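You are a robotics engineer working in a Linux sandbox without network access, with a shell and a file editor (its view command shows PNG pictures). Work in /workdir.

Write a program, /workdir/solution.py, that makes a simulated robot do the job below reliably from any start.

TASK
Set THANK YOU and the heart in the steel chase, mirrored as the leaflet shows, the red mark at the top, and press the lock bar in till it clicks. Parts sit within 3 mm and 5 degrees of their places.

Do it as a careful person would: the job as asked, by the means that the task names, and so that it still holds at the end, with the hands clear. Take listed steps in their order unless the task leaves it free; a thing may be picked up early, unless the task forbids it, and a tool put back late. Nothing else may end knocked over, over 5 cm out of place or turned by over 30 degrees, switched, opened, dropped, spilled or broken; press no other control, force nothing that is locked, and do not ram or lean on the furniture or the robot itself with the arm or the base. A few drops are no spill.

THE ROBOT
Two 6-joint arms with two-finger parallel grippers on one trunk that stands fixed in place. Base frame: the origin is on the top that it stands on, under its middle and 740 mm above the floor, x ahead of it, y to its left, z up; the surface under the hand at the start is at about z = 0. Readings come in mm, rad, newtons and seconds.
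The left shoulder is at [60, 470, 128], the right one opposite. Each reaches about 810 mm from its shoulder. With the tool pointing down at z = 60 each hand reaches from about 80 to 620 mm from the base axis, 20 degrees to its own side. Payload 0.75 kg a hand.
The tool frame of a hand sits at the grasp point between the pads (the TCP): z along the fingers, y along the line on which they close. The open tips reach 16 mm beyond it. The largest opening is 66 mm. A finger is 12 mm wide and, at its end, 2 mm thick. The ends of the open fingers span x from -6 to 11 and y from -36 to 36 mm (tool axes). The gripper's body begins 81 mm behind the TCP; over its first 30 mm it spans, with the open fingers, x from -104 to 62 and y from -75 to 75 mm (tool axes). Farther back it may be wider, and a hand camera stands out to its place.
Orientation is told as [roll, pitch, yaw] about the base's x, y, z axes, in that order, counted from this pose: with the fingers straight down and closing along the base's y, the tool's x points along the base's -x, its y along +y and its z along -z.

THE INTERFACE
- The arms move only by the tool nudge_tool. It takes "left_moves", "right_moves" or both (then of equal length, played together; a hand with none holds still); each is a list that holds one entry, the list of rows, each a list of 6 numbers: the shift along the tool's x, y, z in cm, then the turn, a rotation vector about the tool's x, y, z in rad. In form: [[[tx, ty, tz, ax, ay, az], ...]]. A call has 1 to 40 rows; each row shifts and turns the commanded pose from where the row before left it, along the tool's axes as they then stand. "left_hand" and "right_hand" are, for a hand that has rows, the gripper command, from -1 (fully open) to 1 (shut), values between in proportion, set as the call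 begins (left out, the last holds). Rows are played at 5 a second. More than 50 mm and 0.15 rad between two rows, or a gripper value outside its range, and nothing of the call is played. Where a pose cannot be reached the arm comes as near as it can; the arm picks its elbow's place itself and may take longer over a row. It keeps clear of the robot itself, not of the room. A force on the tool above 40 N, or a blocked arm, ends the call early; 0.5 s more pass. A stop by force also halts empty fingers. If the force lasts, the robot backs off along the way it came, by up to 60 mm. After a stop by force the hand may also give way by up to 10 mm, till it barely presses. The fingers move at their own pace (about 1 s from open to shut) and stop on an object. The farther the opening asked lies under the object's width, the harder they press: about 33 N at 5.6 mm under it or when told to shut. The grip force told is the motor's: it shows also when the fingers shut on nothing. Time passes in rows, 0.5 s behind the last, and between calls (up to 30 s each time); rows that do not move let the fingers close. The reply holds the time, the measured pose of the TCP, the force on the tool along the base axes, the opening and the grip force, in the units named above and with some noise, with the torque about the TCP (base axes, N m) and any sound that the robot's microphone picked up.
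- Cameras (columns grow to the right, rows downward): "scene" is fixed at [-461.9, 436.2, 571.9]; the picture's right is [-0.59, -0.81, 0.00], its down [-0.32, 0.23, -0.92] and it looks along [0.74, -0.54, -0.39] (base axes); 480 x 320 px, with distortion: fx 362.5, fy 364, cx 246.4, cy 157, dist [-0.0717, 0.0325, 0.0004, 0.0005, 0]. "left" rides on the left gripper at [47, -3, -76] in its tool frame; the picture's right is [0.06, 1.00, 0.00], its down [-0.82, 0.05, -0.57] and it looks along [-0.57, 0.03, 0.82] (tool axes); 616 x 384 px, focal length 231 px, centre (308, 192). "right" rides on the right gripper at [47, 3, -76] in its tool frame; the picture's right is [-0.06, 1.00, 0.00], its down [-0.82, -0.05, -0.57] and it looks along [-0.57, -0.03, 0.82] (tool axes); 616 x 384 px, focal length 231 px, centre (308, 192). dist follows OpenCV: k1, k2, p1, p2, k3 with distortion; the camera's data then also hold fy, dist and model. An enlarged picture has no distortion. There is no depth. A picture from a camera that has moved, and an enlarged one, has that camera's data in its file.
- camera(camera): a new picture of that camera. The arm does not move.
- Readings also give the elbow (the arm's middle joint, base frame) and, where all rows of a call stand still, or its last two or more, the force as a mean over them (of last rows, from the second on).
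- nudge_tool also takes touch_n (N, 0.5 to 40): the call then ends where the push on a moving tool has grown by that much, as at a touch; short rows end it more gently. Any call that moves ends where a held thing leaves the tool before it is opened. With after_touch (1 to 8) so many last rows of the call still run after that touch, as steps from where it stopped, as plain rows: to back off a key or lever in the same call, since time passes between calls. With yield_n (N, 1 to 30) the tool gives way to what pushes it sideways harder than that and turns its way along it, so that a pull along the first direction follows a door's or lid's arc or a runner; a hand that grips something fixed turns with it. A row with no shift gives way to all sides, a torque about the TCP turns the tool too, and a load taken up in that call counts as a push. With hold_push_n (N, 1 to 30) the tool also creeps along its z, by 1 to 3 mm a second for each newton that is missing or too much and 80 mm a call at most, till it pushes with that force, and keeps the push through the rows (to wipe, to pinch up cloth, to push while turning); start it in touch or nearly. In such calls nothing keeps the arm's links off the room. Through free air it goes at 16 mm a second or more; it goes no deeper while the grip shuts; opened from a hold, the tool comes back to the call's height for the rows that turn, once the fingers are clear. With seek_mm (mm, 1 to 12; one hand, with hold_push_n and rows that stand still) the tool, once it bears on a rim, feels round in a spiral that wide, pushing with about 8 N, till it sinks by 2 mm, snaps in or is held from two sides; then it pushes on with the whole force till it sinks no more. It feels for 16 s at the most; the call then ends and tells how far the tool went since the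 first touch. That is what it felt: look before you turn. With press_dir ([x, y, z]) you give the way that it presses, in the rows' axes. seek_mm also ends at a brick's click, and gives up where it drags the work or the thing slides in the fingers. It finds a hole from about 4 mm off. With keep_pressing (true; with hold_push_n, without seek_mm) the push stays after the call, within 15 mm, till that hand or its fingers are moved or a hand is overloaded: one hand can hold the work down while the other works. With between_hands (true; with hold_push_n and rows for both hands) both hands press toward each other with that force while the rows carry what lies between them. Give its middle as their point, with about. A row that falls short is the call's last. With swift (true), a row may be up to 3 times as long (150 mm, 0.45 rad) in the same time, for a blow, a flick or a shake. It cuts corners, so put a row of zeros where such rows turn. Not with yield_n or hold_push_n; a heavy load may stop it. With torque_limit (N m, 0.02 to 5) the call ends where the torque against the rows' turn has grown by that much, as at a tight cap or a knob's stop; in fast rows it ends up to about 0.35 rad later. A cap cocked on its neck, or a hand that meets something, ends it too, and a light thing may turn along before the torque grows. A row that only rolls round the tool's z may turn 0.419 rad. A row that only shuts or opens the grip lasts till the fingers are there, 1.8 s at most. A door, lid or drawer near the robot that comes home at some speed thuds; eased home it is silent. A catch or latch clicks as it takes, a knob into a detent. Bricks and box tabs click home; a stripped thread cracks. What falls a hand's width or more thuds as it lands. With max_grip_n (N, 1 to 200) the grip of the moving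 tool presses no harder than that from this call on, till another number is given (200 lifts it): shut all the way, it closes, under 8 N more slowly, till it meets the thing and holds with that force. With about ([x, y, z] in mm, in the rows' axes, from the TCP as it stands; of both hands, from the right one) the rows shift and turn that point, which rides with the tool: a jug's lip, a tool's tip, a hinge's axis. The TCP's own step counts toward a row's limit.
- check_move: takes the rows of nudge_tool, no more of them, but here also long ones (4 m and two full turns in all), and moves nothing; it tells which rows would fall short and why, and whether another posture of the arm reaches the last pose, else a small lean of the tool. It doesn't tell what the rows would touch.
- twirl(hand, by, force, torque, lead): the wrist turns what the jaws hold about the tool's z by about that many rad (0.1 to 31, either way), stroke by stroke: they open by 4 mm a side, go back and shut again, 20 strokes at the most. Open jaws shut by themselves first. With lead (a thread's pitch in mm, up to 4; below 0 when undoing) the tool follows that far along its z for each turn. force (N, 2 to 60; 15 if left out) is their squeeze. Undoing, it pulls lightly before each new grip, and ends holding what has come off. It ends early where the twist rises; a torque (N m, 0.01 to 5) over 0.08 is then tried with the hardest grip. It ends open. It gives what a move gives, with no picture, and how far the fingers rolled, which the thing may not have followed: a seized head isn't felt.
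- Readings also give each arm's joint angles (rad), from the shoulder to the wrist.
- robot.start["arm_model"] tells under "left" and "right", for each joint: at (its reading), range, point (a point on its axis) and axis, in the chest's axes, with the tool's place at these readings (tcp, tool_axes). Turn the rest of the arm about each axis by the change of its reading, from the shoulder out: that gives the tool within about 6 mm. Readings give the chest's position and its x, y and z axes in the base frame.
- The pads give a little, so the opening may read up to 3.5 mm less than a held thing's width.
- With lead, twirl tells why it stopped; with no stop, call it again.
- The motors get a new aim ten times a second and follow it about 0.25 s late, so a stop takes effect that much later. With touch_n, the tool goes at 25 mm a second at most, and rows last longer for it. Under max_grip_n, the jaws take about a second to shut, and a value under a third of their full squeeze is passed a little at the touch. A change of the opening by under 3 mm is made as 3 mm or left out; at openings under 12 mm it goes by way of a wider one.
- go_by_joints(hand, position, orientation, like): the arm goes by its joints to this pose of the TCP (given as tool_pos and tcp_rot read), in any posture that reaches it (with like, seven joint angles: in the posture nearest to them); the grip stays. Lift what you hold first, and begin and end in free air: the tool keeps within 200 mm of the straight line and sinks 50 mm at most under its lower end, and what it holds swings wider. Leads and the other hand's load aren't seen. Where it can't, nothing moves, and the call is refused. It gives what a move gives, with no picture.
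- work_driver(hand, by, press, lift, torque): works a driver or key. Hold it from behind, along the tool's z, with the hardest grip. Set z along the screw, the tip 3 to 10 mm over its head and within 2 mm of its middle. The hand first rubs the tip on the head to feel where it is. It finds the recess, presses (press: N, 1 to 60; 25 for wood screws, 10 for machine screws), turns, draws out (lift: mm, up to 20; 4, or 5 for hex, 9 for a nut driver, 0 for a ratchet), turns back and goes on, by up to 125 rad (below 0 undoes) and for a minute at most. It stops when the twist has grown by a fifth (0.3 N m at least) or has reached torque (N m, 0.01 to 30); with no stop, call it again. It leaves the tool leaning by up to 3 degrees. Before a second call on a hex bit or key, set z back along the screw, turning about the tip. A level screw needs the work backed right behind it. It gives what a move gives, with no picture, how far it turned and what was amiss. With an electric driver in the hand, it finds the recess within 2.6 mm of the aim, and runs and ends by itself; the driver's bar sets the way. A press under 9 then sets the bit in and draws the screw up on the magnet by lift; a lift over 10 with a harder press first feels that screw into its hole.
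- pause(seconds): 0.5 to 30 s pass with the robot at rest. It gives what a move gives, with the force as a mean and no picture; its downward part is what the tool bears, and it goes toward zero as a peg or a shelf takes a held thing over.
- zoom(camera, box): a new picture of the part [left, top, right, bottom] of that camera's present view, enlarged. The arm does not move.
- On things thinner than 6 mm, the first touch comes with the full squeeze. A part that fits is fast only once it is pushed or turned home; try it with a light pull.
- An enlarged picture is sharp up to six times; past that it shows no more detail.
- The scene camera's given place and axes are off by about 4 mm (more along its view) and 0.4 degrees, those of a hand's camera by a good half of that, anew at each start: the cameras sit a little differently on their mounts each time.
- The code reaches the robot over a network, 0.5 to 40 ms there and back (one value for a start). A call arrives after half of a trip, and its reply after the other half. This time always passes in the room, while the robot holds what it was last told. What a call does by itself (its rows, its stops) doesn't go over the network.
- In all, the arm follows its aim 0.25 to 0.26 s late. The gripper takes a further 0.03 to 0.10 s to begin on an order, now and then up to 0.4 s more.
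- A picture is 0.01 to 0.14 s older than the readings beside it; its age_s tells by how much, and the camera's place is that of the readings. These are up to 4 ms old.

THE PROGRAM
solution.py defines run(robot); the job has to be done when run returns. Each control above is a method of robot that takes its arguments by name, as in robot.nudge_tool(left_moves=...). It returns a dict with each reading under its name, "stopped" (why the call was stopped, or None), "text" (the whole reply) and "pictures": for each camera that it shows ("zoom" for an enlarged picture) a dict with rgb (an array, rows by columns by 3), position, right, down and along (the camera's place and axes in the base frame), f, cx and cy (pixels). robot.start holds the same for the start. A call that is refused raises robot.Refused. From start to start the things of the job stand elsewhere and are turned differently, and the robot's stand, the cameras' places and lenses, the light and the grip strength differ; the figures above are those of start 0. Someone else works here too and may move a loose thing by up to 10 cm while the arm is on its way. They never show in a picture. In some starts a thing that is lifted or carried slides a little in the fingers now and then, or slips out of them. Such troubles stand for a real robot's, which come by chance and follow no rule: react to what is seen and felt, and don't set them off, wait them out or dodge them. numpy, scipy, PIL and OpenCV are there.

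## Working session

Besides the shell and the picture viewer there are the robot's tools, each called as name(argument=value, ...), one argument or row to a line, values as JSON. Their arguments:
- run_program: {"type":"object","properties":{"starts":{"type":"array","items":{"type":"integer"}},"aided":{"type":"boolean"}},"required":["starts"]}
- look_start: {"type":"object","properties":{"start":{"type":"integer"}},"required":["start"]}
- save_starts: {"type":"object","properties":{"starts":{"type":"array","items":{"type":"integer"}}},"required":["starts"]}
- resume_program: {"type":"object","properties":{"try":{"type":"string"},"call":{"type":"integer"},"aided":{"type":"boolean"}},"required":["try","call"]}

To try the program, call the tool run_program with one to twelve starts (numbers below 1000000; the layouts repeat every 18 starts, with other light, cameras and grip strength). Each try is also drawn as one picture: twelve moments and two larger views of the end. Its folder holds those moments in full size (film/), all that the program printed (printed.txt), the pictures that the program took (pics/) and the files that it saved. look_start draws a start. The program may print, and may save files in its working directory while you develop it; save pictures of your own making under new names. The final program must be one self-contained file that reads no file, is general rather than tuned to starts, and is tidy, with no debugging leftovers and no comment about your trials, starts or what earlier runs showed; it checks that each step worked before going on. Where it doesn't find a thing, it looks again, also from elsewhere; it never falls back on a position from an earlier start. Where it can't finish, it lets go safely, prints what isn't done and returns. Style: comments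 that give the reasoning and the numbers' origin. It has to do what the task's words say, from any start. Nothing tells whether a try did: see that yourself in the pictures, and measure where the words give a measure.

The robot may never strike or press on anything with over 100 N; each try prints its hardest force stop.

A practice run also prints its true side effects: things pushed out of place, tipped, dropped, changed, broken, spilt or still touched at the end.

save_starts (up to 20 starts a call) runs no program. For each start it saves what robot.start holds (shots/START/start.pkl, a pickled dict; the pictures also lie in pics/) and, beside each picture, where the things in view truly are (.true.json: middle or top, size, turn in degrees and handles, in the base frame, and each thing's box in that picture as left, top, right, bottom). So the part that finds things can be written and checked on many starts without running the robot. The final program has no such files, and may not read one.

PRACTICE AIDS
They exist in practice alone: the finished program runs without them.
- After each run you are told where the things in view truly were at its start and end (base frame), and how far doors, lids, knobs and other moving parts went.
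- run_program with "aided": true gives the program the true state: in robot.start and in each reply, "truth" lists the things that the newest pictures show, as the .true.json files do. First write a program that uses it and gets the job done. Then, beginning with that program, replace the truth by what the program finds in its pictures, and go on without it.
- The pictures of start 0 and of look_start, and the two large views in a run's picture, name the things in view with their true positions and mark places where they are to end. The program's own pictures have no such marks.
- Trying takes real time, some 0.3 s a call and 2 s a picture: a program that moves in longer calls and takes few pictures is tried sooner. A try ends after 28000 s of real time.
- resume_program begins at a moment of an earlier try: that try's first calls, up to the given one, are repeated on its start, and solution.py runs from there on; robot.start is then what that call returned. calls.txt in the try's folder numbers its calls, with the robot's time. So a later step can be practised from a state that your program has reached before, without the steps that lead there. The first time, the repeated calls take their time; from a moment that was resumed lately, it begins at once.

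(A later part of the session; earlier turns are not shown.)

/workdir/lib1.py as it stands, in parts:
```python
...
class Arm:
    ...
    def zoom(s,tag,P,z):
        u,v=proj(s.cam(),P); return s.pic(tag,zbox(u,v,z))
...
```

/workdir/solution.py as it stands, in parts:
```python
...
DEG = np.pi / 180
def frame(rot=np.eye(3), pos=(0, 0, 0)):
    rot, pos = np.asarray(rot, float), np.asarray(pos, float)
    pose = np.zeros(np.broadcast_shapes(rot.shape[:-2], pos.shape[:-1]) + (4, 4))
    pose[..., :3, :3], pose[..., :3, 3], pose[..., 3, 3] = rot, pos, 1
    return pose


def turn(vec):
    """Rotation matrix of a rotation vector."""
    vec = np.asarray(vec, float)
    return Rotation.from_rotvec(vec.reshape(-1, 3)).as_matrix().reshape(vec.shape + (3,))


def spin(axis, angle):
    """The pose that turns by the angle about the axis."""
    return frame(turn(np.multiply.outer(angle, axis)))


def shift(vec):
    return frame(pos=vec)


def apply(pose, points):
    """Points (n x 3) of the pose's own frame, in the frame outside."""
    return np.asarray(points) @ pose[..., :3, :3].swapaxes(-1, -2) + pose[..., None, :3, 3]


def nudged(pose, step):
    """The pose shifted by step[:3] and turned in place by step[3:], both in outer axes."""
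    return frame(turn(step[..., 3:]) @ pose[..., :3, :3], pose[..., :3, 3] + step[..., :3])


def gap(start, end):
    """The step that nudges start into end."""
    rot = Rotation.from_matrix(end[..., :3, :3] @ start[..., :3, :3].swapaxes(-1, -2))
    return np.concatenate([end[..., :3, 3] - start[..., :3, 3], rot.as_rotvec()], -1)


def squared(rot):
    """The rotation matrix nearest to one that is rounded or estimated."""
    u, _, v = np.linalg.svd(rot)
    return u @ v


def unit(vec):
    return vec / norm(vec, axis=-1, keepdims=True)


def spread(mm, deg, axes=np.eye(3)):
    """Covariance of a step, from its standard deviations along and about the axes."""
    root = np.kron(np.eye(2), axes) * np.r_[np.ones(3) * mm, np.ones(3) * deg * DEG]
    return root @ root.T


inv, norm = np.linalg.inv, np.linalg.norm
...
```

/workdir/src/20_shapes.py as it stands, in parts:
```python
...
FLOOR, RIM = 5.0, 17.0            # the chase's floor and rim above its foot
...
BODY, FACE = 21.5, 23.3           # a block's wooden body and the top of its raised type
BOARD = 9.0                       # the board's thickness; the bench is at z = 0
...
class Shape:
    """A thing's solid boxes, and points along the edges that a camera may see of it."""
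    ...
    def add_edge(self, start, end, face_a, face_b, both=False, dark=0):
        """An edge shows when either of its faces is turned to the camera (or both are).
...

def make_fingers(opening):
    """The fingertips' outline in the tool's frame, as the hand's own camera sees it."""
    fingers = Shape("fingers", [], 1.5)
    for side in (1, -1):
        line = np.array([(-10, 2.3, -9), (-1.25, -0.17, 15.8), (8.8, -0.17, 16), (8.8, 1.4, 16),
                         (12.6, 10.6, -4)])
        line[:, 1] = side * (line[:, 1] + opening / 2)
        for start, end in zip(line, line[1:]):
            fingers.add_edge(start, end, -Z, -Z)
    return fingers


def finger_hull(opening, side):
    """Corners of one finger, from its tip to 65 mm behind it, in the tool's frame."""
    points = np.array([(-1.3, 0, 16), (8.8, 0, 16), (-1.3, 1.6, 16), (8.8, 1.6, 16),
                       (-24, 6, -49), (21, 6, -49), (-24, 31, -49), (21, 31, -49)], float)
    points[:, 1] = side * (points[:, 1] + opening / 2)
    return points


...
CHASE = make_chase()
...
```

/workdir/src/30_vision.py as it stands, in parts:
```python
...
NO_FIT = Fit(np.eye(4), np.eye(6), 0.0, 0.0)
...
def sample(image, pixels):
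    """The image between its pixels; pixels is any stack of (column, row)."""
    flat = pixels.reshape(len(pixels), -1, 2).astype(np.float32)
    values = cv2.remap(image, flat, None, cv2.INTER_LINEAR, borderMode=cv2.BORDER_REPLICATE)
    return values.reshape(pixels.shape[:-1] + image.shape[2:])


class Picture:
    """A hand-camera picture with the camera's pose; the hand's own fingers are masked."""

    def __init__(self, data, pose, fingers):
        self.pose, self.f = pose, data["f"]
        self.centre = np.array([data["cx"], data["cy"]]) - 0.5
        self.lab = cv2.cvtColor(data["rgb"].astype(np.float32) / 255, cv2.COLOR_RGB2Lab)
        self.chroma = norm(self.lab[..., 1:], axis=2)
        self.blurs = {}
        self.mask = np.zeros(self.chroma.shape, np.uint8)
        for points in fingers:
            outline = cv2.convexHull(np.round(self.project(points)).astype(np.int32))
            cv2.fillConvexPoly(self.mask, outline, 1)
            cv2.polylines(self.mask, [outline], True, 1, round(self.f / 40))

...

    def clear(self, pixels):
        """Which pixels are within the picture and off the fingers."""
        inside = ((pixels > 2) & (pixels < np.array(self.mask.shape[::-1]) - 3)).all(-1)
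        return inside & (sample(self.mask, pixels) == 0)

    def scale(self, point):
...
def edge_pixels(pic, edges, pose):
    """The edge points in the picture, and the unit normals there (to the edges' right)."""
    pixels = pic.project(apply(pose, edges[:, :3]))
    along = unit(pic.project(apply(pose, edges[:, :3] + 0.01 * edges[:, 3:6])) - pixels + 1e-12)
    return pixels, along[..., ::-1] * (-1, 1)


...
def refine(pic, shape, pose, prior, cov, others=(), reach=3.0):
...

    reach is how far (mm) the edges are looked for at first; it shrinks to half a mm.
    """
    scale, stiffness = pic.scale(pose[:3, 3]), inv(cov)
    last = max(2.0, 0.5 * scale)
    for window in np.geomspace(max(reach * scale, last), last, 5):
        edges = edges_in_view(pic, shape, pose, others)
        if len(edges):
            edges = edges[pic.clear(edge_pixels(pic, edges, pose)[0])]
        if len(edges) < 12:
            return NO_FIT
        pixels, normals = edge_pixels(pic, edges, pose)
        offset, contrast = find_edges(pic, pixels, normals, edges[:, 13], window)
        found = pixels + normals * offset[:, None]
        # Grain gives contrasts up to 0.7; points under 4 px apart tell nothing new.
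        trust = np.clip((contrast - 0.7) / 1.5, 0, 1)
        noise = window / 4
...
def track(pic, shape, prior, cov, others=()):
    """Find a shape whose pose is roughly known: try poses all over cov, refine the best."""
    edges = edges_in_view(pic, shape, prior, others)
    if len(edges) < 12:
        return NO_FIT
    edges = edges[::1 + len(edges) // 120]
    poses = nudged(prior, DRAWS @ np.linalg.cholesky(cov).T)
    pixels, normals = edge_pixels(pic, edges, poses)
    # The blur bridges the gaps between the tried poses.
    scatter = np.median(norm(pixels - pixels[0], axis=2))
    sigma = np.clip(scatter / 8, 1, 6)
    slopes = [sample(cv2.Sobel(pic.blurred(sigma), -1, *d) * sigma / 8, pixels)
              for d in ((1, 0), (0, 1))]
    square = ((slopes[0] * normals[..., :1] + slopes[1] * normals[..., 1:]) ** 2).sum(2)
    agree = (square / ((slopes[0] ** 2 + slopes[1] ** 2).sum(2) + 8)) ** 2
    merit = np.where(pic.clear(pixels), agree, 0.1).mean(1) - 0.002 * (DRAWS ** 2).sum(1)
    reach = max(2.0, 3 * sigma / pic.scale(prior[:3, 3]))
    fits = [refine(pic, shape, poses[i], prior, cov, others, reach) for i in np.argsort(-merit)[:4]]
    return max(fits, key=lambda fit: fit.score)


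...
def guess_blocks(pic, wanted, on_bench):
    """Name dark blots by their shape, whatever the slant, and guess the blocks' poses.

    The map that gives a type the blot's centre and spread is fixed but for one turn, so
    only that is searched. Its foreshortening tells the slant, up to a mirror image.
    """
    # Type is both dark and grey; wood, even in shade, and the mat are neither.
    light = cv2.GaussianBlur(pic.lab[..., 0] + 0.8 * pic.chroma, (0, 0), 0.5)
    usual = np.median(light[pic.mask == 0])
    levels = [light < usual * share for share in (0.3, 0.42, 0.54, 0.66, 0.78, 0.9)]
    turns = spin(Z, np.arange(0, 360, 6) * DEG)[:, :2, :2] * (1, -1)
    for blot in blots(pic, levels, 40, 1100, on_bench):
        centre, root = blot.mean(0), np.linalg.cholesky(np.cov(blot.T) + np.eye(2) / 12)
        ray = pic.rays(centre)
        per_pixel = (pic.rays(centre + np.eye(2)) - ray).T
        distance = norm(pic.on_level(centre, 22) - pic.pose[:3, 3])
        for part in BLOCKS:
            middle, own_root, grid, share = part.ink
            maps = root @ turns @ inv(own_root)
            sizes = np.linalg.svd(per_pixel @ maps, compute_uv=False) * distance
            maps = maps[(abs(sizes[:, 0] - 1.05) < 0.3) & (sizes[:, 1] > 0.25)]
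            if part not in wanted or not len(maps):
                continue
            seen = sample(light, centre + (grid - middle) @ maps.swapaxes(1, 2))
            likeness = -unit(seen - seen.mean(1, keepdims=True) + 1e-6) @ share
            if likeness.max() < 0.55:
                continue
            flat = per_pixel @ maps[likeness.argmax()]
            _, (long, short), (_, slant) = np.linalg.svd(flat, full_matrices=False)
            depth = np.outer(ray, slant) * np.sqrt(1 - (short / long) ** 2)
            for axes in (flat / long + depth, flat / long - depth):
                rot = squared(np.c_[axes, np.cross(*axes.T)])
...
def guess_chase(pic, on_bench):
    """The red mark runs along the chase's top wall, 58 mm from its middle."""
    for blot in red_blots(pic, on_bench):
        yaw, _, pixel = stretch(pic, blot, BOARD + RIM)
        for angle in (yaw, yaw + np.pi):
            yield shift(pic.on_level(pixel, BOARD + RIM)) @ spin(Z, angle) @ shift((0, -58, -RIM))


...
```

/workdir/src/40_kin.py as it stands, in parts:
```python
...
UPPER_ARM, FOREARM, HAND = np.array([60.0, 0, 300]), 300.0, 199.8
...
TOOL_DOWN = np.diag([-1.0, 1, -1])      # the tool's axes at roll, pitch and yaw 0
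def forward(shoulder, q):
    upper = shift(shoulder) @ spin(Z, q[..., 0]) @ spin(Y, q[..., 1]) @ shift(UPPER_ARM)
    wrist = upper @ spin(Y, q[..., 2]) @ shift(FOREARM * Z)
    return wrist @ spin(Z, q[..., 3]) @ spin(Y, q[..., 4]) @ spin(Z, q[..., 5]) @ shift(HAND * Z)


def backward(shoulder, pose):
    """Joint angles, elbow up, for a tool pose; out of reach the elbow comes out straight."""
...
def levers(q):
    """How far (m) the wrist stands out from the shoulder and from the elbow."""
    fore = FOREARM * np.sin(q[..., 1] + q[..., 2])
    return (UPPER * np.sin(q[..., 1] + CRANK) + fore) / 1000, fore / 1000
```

View /workdir/pics/m.png

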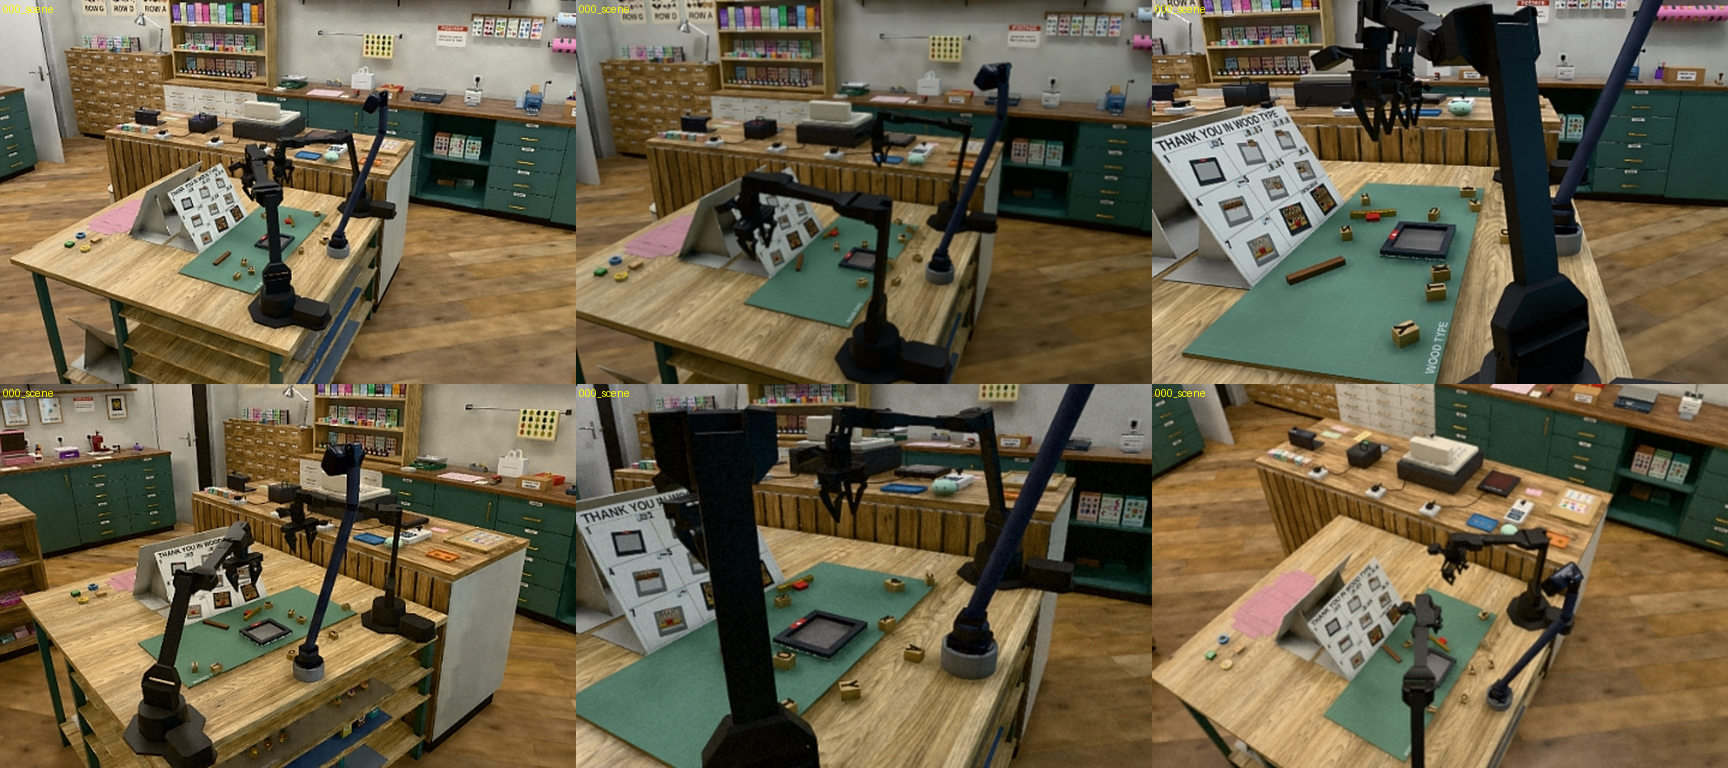

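View /workdir/runs/007_start2/film.png

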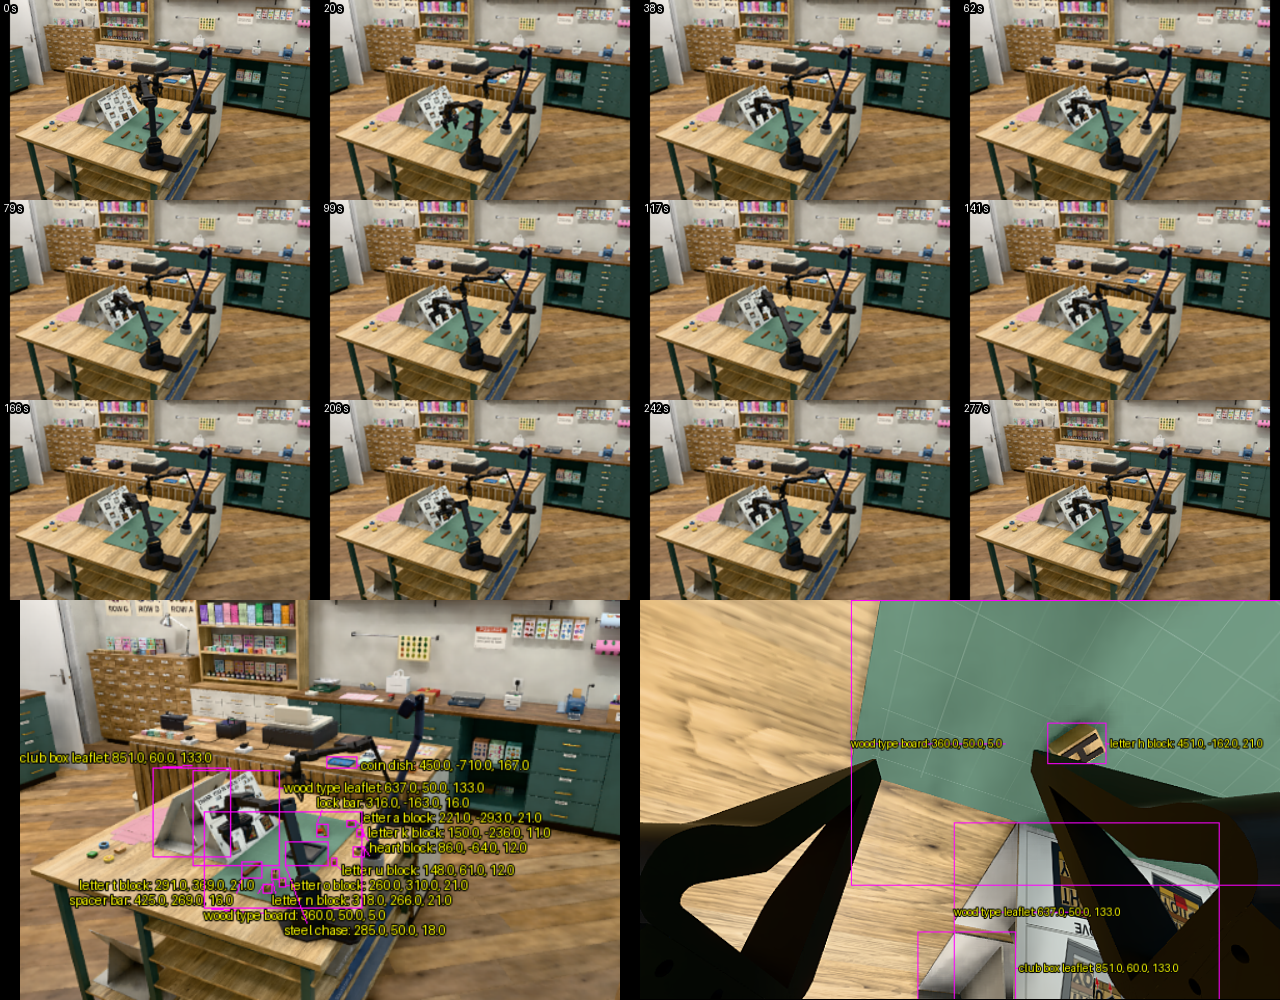

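```bash
cd /workdir; cat >> src/40_kin.py <<'E'


class Halted(Exception):
    """A move was cut short, so what follows it must be planned anew."""


class Arm:
    """One arm with its camera, moved in true poses although its motors read and follow badly."""

    def __init__(self, robot, side):
        self.robot, self.side, self.reply = robot, side, robot.start
        self.shoulder = np.add(robot.start["arm_model"][side]["point"][1],
                               robot.start["chest position"])
        self.given_mount = inv(self.read_pose()) @ camera_pose(robot.start["pictures"][side])
        # What the pictures teach: six joint offsets, the sag of shoulder and elbow for each
        # metre of lever, and the camera's true seat on its mount.
        self.errors = np.zeros(14)
        self.goal = self.motors()           # the joint angles last aimed at
        self.command = None                 # the commanded pose; None while it isn't known
        self.drag = np.zeros(6)             # each joint's last direction, from -1 to 1
        self.trim = np.zeros(6)             # what corrections have added to the command
        self.learnt = np.zeros((2, 6))      # this arm's own lag: its middle and half its width

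    def read(self, name):
        return self.reply[f"{self.side}_{name}"]

    def read_pose(self):
        rot = Rotation.from_euler("xyz", self.read("tcp_rot")).as_matrix()
        return frame(rot @ TOOL_DOWN, self.read("tool_pos"))

    def motors(self):
        return backward(self.shoulder, self.read_pose())

    @staticmethod
    def offsets(q, errors):
        sag = np.stack(levers(q), -1) * errors[..., 6:8]
        return errors[..., :6] + sag @ np.eye(6)[1:3]

    def pose_at(self, q, errors=None):
        """The true tool pose at these motor angles."""
        return forward(self.shoulder, q + self.offsets(q, self.errors if errors is None else errors))

    def motors_for(self, pose):
        q = backward(self.shoulder, pose)
        return q - self.offsets(q - self.errors[:6], self.errors)

    def mount(self, errors=None):
        """The camera's true pose in the tool's frame."""
        return nudged(self.given_mount, (self.errors if errors is None else errors)[..., 8:])

    @property
    def pose(self):
        return self.pose_at(self.motors())

    @property
    def aim(self):
        return self.pose_at(self.goal)

    @property
    def opening(self):
        return self.read("gripper_width")

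    def strain(self, pose):
        """What a tool pose costs: infinite out of range, more as the arm nears full stretch."""
        q = self.motors_for(pose)
        stretch = norm(pose[..., :3, 3] - HAND * pose[..., :3, 2] - self.shoulder, axis=-1)
        # The ranges are cut by about 0.1 rad, which leaves room for the lag and for corrections.
        fine = ((q > (-2.0, -1.2, 0.55, -1.6, 0.4, -2.85))
                & (q < (2.0, 1.12, 2.75, 1.6, 2.1, 2.85))).all(-1)
        fine &= norm(pose[..., :2, 3] - self.shoulder[:2], axis=-1) > 170
        cost = (np.maximum(stretch - 530, 0) / 35) ** 2 + np.maximum(abs(q[..., 5]) - 2.5, 0) * 3
        return np.where(fine, cost, np.inf)

    def lag(self, q, drag):
        """How far (rad) each joint rests behind its command after moving in direction drag.

        Fitted to free moves to and fro: the shoulder, which bears the most, lags by up to 25 mm.
        """
        lever = levers(q)[0]
        middle = np.array([0, -50 * lever, -6, 0, -2, 0]) / 1000 + self.learnt[0]
        width = np.array([2, 11 + 19 * lever, 7, 2, 3, 3]) / 1000 + self.learnt[1]
        return middle + width * drag

    def play(self, angles, opening=None, rest=2):
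        """Send the joints through these angles, one set a row, with their lag made up for."""
        if self.command is None:
            self.anchor()
        commands = [self.command]
        for q in angles:
            self.drag = np.clip(self.drag + (q - self.goal) / 0.0015, -1, 1)
            self.trim *= np.exp(-abs(q - self.goal)[:3].max() / 0.15)
            self.goal = q
            commands.append(forward(self.shoulder, q + self.lag(q, self.drag) + self.trim))
        self.command = commands[-1]
        rows = as_rows(commands) + [[0.0] * 6] * rest
        grip = {} if opening is None else {f"{self.side}_hand": float(1 - opening / 33)}
        for first in range(0, len(rows), 40):
            self.reply = self.robot.nudge_tool(**{f"{self.side}_moves": [rows[first:first + 40]]},
                                               **grip)
            if self.reply["stopped"]:
                self.command, self.goal = None, self.motors()
                raise Halted(self.reply["stopped"])

    def anchor(self):
        """Rows are relative, so make the command known: give one pose outright, a little higher."""
        before = self.motors()
        pose = shift(25 * Z) @ self.read_pose()
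        self.reply = self.robot.go_by_joints(
            hand=self.side, position=pose[:3, 3].tolist(), like=self.read("joint angles"),
            orientation=Rotation.from_matrix(pose[:3, :3] @ TOOL_DOWN).as_euler("xyz").tolist())
        self.command, self.goal = pose, self.motors()
        self.drag, self.trim = np.sign(self.goal - before), np.zeros(6)

    def between(self, start, end, count):
        """Poses on the straight line; the hand turns the way its joints can, however far."""
        poses = self.pose_at(np.linspace(*self.motors_for(np.array([start, end])), count + 1))
        poses[:, :3, 3] = np.linspace(start[:3, 3], end[:3, 3], count + 1)
        return poses[1:]

    def go(self, *poses, pace=35.0, opening=None, rest=2):
        """Move through the poses, by at most pace mm and 0.13 rad a row."""
        if self.command is None:
            self.anchor()
        angles, start = [], self.aim
        for end in poses:
            swing = norm(np.diff(self.motors_for(np.array([start, end])), axis=0))
            count = int(max(norm(gap(start, end)[:3]) / pace, swing / 0.13)) + 1
            angles += list(self.motors_for(self.between(start, end, count)))
            start = end
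        self.play(angles, opening, rest)

    def arrive(self, *poses, within=1.0, **options):
        """Go, then correct by the readings till the tool is within so many mm. Free air only."""
        before = self.motors()
        self.go(*poses, **options)
        miss = self.goal - self.motors()
        moved = abs(self.goal - before) > 0.02
        self.learnt += 0.1 * moved * np.clip(miss, -0.01, 0.01) * np.array([np.ones(6), self.drag])
        for _ in range(4):
            error = gap(self.pose, self.aim)
            if norm(error[:3]) < within and norm(error[3:]) < within * DEG:
                break
            miss = np.clip(self.goal - self.motors(), -0.02, 0.02)
            self.drag = np.clip(self.drag + miss / 0.0015, -1, 1)
            self.trim += miss
            self.play([self.goal])

    def grip(self, opening):
        """Open to so many mm, or shut; the fingers take a second for their whole stroke."""
        self.play([], opening, rest=3 + int(abs(opening - self.opening) / 13))

    def picture(self, target=None, span=None):
        """A picture, enlarged to show span mm from top to bottom round the target, if given."""
        if target is None:
            data = self.robot.camera(camera=self.side)["pictures"][self.side]
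        else:
            whole = self.robot.start["pictures"][self.side]
            size = np.array(whole["rgb"].shape[1::-1])
            local = apply(inv(self.pose @ self.mount()), [target])[0]
            part = size * np.clip(span * whole["f"] / local[2] / size[1], 1 / 5, 1)
            corner = np.clip(local[:2] / local[2] * whole["f"] + (size - part) / 2, 0, size - part)
            box = np.round(np.r_[corner, corner + part]).astype(int).tolist()
            data = self.robot.zoom(camera=self.side, box=box)["pictures"]["zoom"]
        # The arm creeps, so the picture's own data tell best where the motors stood.
        q = backward(self.shoulder, camera_pose(data) @ inv(self.given_mount))
        tool = self.pose_at(q)
        return Picture(data, q, tool @ self.mount(),
                       [apply(tool, finger_hull(self.opening, side)) for side in (1, -1)])


def camera_pose(data):
    return frame(squared(np.c_[data["right"], data["down"], data["along"]]), data["position"])


def as_rows(poses):
    """Rows for nudge_tool that lead through the poses; a turn too large for one row is split."""
    rows = []
    for start, end in zip(poses, poses[1:]):
        step = gap(start, end)
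        count = int(max(norm(step[:3]) / 49, norm(step[3:]) / 0.148)) + 1
        for pose in nudged(start, np.outer(np.arange(count) / count, step)):
            rows.append(np.r_[step[:3] @ pose[:3, :3] / 10, step[3:] @ pose[:3, :3]] / count)
    return [row.tolist() for row in rows]


class Calibration:
    """A Kalman filter over both arms' errors and the chase's pose.

    The readings are off by up to 11 mm and 4 degrees, nearly all of it fixed joint offsets.
    Views of the level chase from several sides reveal them, and each later view keeps the
    estimate true where the work is being done.
    """

    def __init__(self, arms):
        self.state = np.zeros(34)
        self.slots = {arm: slice(6 + 14 * i, 20 + 14 * i) for i, arm in enumerate(arms)}
        for arm, slot in self.slots.items():
            arm.errors = self.state[slot]
        one_arm = np.r_[[0.025] * 6, [0.02] * 2, [2.5] * 3, [0.005] * 3]
        self.cov = np.diag(np.r_[np.zeros(6), one_arm, one_arm] ** 2)
        self.first_chase = None

    def start_chase(self, pose):
        """Begin anew from a rough pose of the chase, which lies level on the board."""
        self.first_chase = shift((*pose[:2, 3], BOARD)) @ spin(Z, np.arctan2(pose[1, 0], pose[0, 0]))
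        self.state[:6], self.cov[:6], self.cov[:, :6] = 0, 0, 0
        self.cov[:6, :6] = spread((10, 10, 0.7), (0.05, 0.05, 3))

    @property
    def chase(self):
        return nudged(self.first_chase, self.state[:6])

    def update(self, arm, pic, shape, seen_from_camera, others=()):
        """Fit a shape whose pose in the camera follows from the state, and learn from it."""
        poses = pic.pose @ seen_from_camera(self.state + np.eye(35, 34, -1) * 1e-5)
        slopes = gap(poses[0], poses[1:]).T / 1e-5
        cov = slopes @ self.cov @ slopes.T + spread(0.25, 0.1)
        fit = track(pic, shape, poses[0], cov, others)
        step = gap(poses[0], fit.pose)
        if fit.score < 0.55 or step @ inv(cov) @ step > 60:
            return False
        gain = self.cov @ slopes.T @ inv(cov)
        self.state += gain @ step
        self.cov += gain @ (fit.cov - cov) @ gain.T
        pic.pose = arm.pose_at(pic.motors) @ arm.mount()
        return True

    def see_fingers(self, arm, pic):
        """The fingertips in the picture tell where the camera sits."""
        return self.update(arm, pic, make_fingers(arm.opening),
                           lambda states: inv(arm.mount(states[:, self.slots[arm]])))

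    def see_chase(self, arm, pic, others=()):
        def seen_from_camera(states):
            errors = states[:, self.slots[arm]]
            camera = arm.pose_at(pic.motors, errors) @ arm.mount(errors)
            return inv(camera) @ nudged(self.first_chase, states[:, :6])

        # The offsets wander a little with posture and load.
        joints = np.arange(34)[self.slots[arm]][:6]
        self.cov[joints, joints] += 0.0007 ** 2
        return self.update(arm, pic, CHASE, seen_from_camera, others)
E
python3 - <<'E'
import re
p='/workdir/src/30_vision.py';s=open(p).read()
s=s.replace('''    def __init__(self, data, pose, fingers):
        self.pose, self.f = pose, data["f"]''','''    def __init__(self, data, motors, pose, fingers):
        self.motors, self.pose, self.f = motors, pose, data["f"]''')
s=s.replace('''        self.chroma = norm(self.lab[..., 1:], axis=2)
''','''        self.chroma = norm(self.lab[..., 1:], axis=2)
        # Type is both dark and grey; wood, even in shade, and the mat are neither.
        self.light = cv2.GaussianBlur(self.lab[..., 0] + 0.8 * self.chroma, (0, 0), 0.5)
''')
s=s.replace('''    # Type is both dark and grey; wood, even in shade, and the mat are neither.
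    light = cv2.GaussianBlur(pic.lab[..., 0] + 0.8 * pic.chroma, (0, 0), 0.5)
    usual = np.median(light[pic.mask == 0])
    levels = [light < usual''','''    usual = np.median(pic.light[pic.mask == 0])
    levels = [pic.light < usual''')
s=s.replace("sample(light, centre","sample(pic.light, centre")
s=s.replace('''    def clear(self, pixels):
        """Which pixels are within the picture and off the fingers."""
        inside = ((pixels > 2) & (pixels < np.array(self.mask.shape[::-1]) - 3)).all(-1)
        return inside & (sample(self.mask, pixels) == 0)
''','''    def clear(self, pixels, shape=None):
        """Which pixels are within the picture and, unless these are sought, off the fingers."""
        inside = ((pixels > 2) & (pixels < np.array(self.mask.shape[::-1]) - 3)).all(-1)
        return inside & ((sample(self.mask, pixels) == 0) | isinstance(shape, Fingers))
''')
s=s.replace("pic.clear(edge_pixels(pic, edges, pose)[0])","pic.clear(edge_pixels(pic, edges, pose)[0], shape)").replace("np.where(pic.clear(pixels), agree","np.where(pic.clear(pixels, shape), agree")
open(p,'w').write(s)
p='/workdir/src/20_shapes.py';s=open(p).read()
a=s.index('def make_fingers');b=s.index('def finger_hull')
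s=s[:a]+'''class Fingers(Shape):
    """The fingertips' outline in the tool's frame, as the hand's own camera sees it."""

    def __init__(self, opening):
        super().__init__("fingers", [], 1.5)
        for side in (1, -1):
            line = np.array([(-10, 2.3, -9), (-1.25, -0.17, 15.8), (8.8, -0.17, 16),
                             (8.8, 1.4, 16), (12.6, 10.6, -4)])
            line[:, 1] = side * (line[:, 1] + opening / 2)
            for start, end in zip(line, line[1:]):
                self.add_edge(start, end, -Z, -Z)


'''+s[b:]
s=s.replace('''to 65 mm behind it''','''to 75 mm behind it''').replace("(-24, 6, -49), (21, 6, -49), (-24, 31, -49), (21, 31, -49)","(-28, 7, -59), (23, 7, -59), (-28, 37, -59), (23, 37, -59)")
open(p,'w').write(s)
p='/workdir/src/40_kin.py';s=open(p).read()
s=s.replace("make_fingers(arm.opening)","Fingers(arm.opening)")
open(p,'w').write(s)
E
cat > src/50_plan.py <<'E'


# ----------------------------------------------------------------------------
# Room for the hand.
# ----------------------------------------------------------------------------

# The gripper's body as the robot's description gives it, in the tool's frame.
BODY_POINTS = np.mgrid[-104:62:6j, -75:75:5j, -81:-140:2j].reshape(3, -1).T

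# The foot of the mast between the arms, and the bench.
FIXTURES = Shape("fixtures", [((-48, -48, 0), (48, 48, 125)), ((-200, -900, -99), (900, 900, 0))], 1)
# The board and the slanted leaflet behind it, in the frame in which the chase was first seen.
BOARD_SHAPE = Shape("board", [((-380, -105, -BOARD), (380, 255, 0))], 1)
LEAFLET = Shape("leaflet", [((-260, 0, 0), (260, 200, 340))], 1)
LEAFLET_STAND = shift((0, 250, -BOARD)) @ spin(X, -34 * DEG)


def hand_points(opening):
    """Points all over the fingers and the gripper's body, in the tool's frame."""
    hulls = np.array([finger_hull(opening, side) for side in (1, -1)])
    shares = np.array([0, 0.07, 0.14, 0.22, 0.32, 0.5, 0.75, 1])[:, None, None, None]
    return np.vstack([(hulls[:, :4] + shares * (hulls[:, 4:] - hulls[:, :4])).reshape(-1, 3),
                      BODY_POINTS])


def room(points, things):
    """The least distance from the points (... x n x 3) to the things; negative inside one."""
    least = np.full(points.shape[:-2], np.inf)
    for shape, pose in things:
        local = (points - pose[:3, 3]) @ pose[:3, :3]
        for low, high in shape.boxes:
            out = np.maximum(low - local, local - high)
            distance = norm(np.maximum(out, 0), axis=-1) + np.minimum(out.max(-1), 0)
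            least = np.minimum(least, distance.min(-1))
    return least


def lean_of(pose):
    """The angle between the fingers and straight down."""
    return np.arccos(np.clip(-pose[..., 2, 2], -1, 1))


def attitudes():
    """Tool rotations to choose views from: every heading, leaning up to 36 degrees any way."""
    leans = [np.zeros(3)] + [lean * DEG * np.array([np.cos(a), np.sin(a), 0])
                             for lean in (12, 24, 36) for a in np.arange(12) * np.pi / 6]
    headings = turn(np.outer(np.arange(24) * np.pi / 12, Z))
    return (turn(leans)[:, None] @ headings @ TOOL_DOWN).reshape(-1, 3, 3)


ATTITUDES = attitudes()
# The fingers hide what lies over 25 degrees off the tool's axis; this is the clear strip's middle.
SIGHT = np.array([-np.sin(12 * DEG), 0, np.cos(12 * DEG)])
E
cat > src/60_job.py <<'E'


# ----------------------------------------------------------------------------
# The job.
# ----------------------------------------------------------------------------

class Unfinished(Exception):
    """The job can't be carried on."""


def on_bench(point):
    """The part of the bench that the arms work on, short of the leaflet and its pictures."""
    return -20 < point[0] < 560 and abs(point[1]) < 560


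class Bench:
    """The arms, and what they have seen of the things on the bench."""

    def __init__(self, robot):
        self.robot = robot
        self.arms = [Arm(robot, "left"), Arm(robot, "right")]
        self.calibration = Calibration(self.arms)
        self.fixtures = [(FIXTURES, np.eye(4))]
        self.poses = {}                     # each part's pose, as last seen
        self.working = None                 # the arm that is not parked

    @property
    def chase(self):
        return self.calibration.chase

    def things(self, but=None):
        """The chase and the parts, as (shape, pose) pairs."""
        chase = [] if self.calibration.first_chase is None else [(CHASE, self.chase)]
        return chase + [(part, pose) for part, pose in self.poses.items() if part is not but]

    # ---- moving about ----

    def travel(self, arm, goal, load=np.zeros((0, 3)), **options):
        """Go up, across and down; load holds the corners of a held part, in the tool's frame.

        Across, all of the hand and its load passes 14 mm over the highest thing on the bench,
        and no higher, so that a part that slips out hasn't far to fall.
        """
        if self.working not in (arm, None):
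            self.park(self.working)
        self.working = arm
        start, points = arm.aim, np.vstack([hand_points(66), load])
        tops = [apply(pose, shape.corners)[:, 2].max() for shape, pose in self.things()]
        over = max([BOARD + FLOOR + FACE] + tops) + 14
        way = np.concatenate([[start], arm.between(start, goal, 12)])
        way[:, 2, 3] += np.maximum(over - apply(way, points)[..., 2].min(1), 0)
        way = [pose for pose, share in zip(way, np.linspace(0, 1, 13))]
        arm.arrive(*way, goal, **options)

    def park(self, arm):
        """Out of the other arm's way, over its own end of the bench."""
        self.working = arm
        self.travel(arm, frame(TOOL_DOWN, (290, 0.9 * arm.shoulder[1], 170)), within=30)
        self.working = None

    def view(self, target, distance, sight=-Z, arms=None, heading=None):
        """Bring a camera to that distance from the target, looking nearly along sight.

        heading is the wish for the tool's x. Returns the arm, or None if neither gets there.
        """
        best = (np.inf, None, None)
        for arm in arms or self.arms:
            sights = ATTITUDES @ SIGHT
            poses = frame(ATTITUDES, target - distance * sights - ATTITUDES @ arm.mount()[:3, 3])
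            cost = 0.3 * arm.strain(poses) + (norm(sights - sight, axis=1) / 0.25) ** 2
            cost += 0.3 * abs(arm.motors_for(poses) - arm.goal).max(1) + (arm is not self.working)
            if heading is not None:
                cost += (norm(ATTITUDES[:, :, 0] - heading, axis=1) / 0.4) ** 2
            points = apply(poses, hand_points(66))
            cost[(room(points, self.fixtures) < 30) | (points[..., 2].min(1) < 65)] = np.inf
            if cost.min() < best[0]:
                best = (cost.min(), arm, poses[cost.argmin()])
        _, arm, pose = best
        if arm:
            self.travel(arm, pose, opening=66, within=30, rest=3)
        return arm

    # ---- finding things ----

    @staticmethod
    def sweep(near):
        """Points that cover the bench in pictures of 200 by 320 mm, the nearest first."""
        points = np.mgrid[90:450:4j, -375:375:6j, 20:21].reshape(3, -1).T
        return points[np.argsort(norm(points - near, axis=1))]

    def find_chase(self):
        for target in self.sweep((300, 0, 20)):
            arm = self.view(target, 320)
            if arm:
                pic = arm.picture()
                fits = [track(pic, CHASE, guess, spread((4, 4, 8), (2, 2, 6)))
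                        for guess in guess_chase(pic, on_bench)]
                fit = max(fits + [NO_FIT], key=lambda fit: fit.score * (fit.seen > 500))
                if fit.score > 0.6 and fit.seen > 500:
                    self.calibration.start_chase(fit.pose)
                    return
        raise Unfinished("the chase was not found")

    def calibrate(self, arm):
        """View the chase with the hand turned and leaning every way."""
        target = apply(self.chase, [RIM * Z])[0]
        out = unit((target - arm.shoulder) * (1, 1, 0))
        across = np.cross(Z, out)
        seen = 0
        for distance, sight, heading in ((290, 0.4 * out, -out), (250, 0.2 * out + 0.4 * across, -across),
                                         (250, 0.4 * out, out), (250, 0.2 * out - 0.4 * across, across),
                                         (200, 0.1 * out, -out)):
            if self.view(target, distance, unit(sight - Z), [arm], heading):
                seen += self.calibration.see_chase(arm, arm.picture(target, 230))
        if seen < 3:
            raise Unfinished(f"the {arm.side} camera did not make out the chase")

    def begin(self):
        for arm in self.arms:
            self.calibration.see_fingers(arm, arm.picture(apply(arm.pose, [10 * Z])[0], 70))
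            self.park(arm)
        self.find_chase()
        for arm in sorted(self.arms, key=lambda arm: arm is not self.working):
            self.calibrate(arm)
        self.fixtures += [(BOARD_SHAPE, self.chase), (LEAFLET, self.chase @ LEAFLET_STAND)]
E
cat > dev/hook.py <<'E'


# ======== development hooks ========
import pickle, time, traceback
np.set_printoptions(suppress=True,linewidth=220,precision=1)
LOG=[];STATS=dict(calls=0,pics=0)
class Spy:
    def __init__(s,r): s._r=r;s.start=r.start;s.Refused=r.Refused;s.truth={t['name']:t for t in r.start.get('truth',[])};s.clock=0
    def __getattr__(s,n):
        f=getattr(s._r,n)
        def g(**k):
            r=f(**k);STATS['calls']+=1
            if n in('zoom','camera'):STATS['pics']+=1
            s.clock=r.get('clock',s.clock)
            for t in r.get('truth',[]):s.truth[t['name']]=t
            ex=[l for l in r['text'].split('\n') if l and not l.startswith(('left_','right_','chest','clock','left joints','right joints'))]
            if ex and n not in('zoom','camera'):print('   [%d %s]'%(STATS['calls'],n),ex)
            s.last=r
            return r
        return g
_pic=Arm.picture
def picture(s,*a,**k):
    p=_pic(s,*a,**k);r=s.robot.last
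    p.n=STATS['calls'];p.data=list(r['pictures'].values())[0]
    LOG.append(dict(kind='pic',n=p.n,h=s.side,data=p.data,q=p.motors,pose=p.pose.copy(),errors=s.errors.copy(),mount=s.given_mount,opening=s.opening,truth=dict(s.robot.truth)))
    return p
Arm.picture=picture
def yaw(M): return np.degrees(np.arctan2(M[1,0],M[0,0]))
def tilt(M): return np.degrees(np.arccos(np.clip(M[2,2],-1,1)))
def ps(M): return '%s y%.1f t%.1f'%(M[:3,3],yaw(M),tilt(M))
U6=np.array([1,1,1,57.3,57.3,57.3])
_track=track;LAST={}
def track(pic,shape,prior,cov,others=()):
    f=_track(pic,shape,prior,cov,others);LAST['fit']=f;LAST['prior']=prior
    LOG.append(dict(kind='fit',n=getattr(pic,'n',0),name=shape.name,cam=pic.pose.copy(),prior=prior,cov=cov,pose=f.pose,score=f.score,others=[(a.name,b) for a,b in others]))
    return f
_upd=Calibration.update
def update(s,arm,pic,shape,*a):
    ok=_upd(s,arm,pic,shape,*a);f=LAST['fit']
    print(' #%d cal'%pic.n,arm.side,shape.name,ok,'%.2f/%d'%(f.score,f.seen),'innov',gap(LAST['prior'],f.pose)*U6,'' if s.first_chase is None else 'chase '+ps(s.chase))
    return ok
Calibration.update=update
def dump(): pickle.dump(LOG,open('log.pkl','wb'));print(STATS)
E
cat > dev/exp2.py <<'E'
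def run(robot):
    robot=Spy(robot)
    try:
        b=Bench(robot);b.begin()
        for a in b.arms: print(a.side,a.errors*np.r_[[1e3]*8,[1]*3,[1e3]*3],np.sqrt(np.diag(b.calibration.cov))[b.calibration.slots[a]]*np.r_[[1e3]*8,[1]*3,[1e3]*3],a.learnt*1e3)
        pts=np.mgrid[100:440:3j,-360:360:5j,20:21].reshape(3,-1).T
        for t in sorted(pts.tolist(),key=lambda p:(p[1],p[0])):
            a=b.view(np.array(t),320)
            if a: p=a.picture(np.array(t),220);print('survey',t,a.side,p.n,gap(a.pose,a.aim)*U6)
            else: print('no view',t)
    except Exception: traceback.print_exc()
    dump()
E
cat src/*.py dev/hook.py dev/exp2.py > solution.py; python3 -c "import solution"
```

```text
(no output)
```

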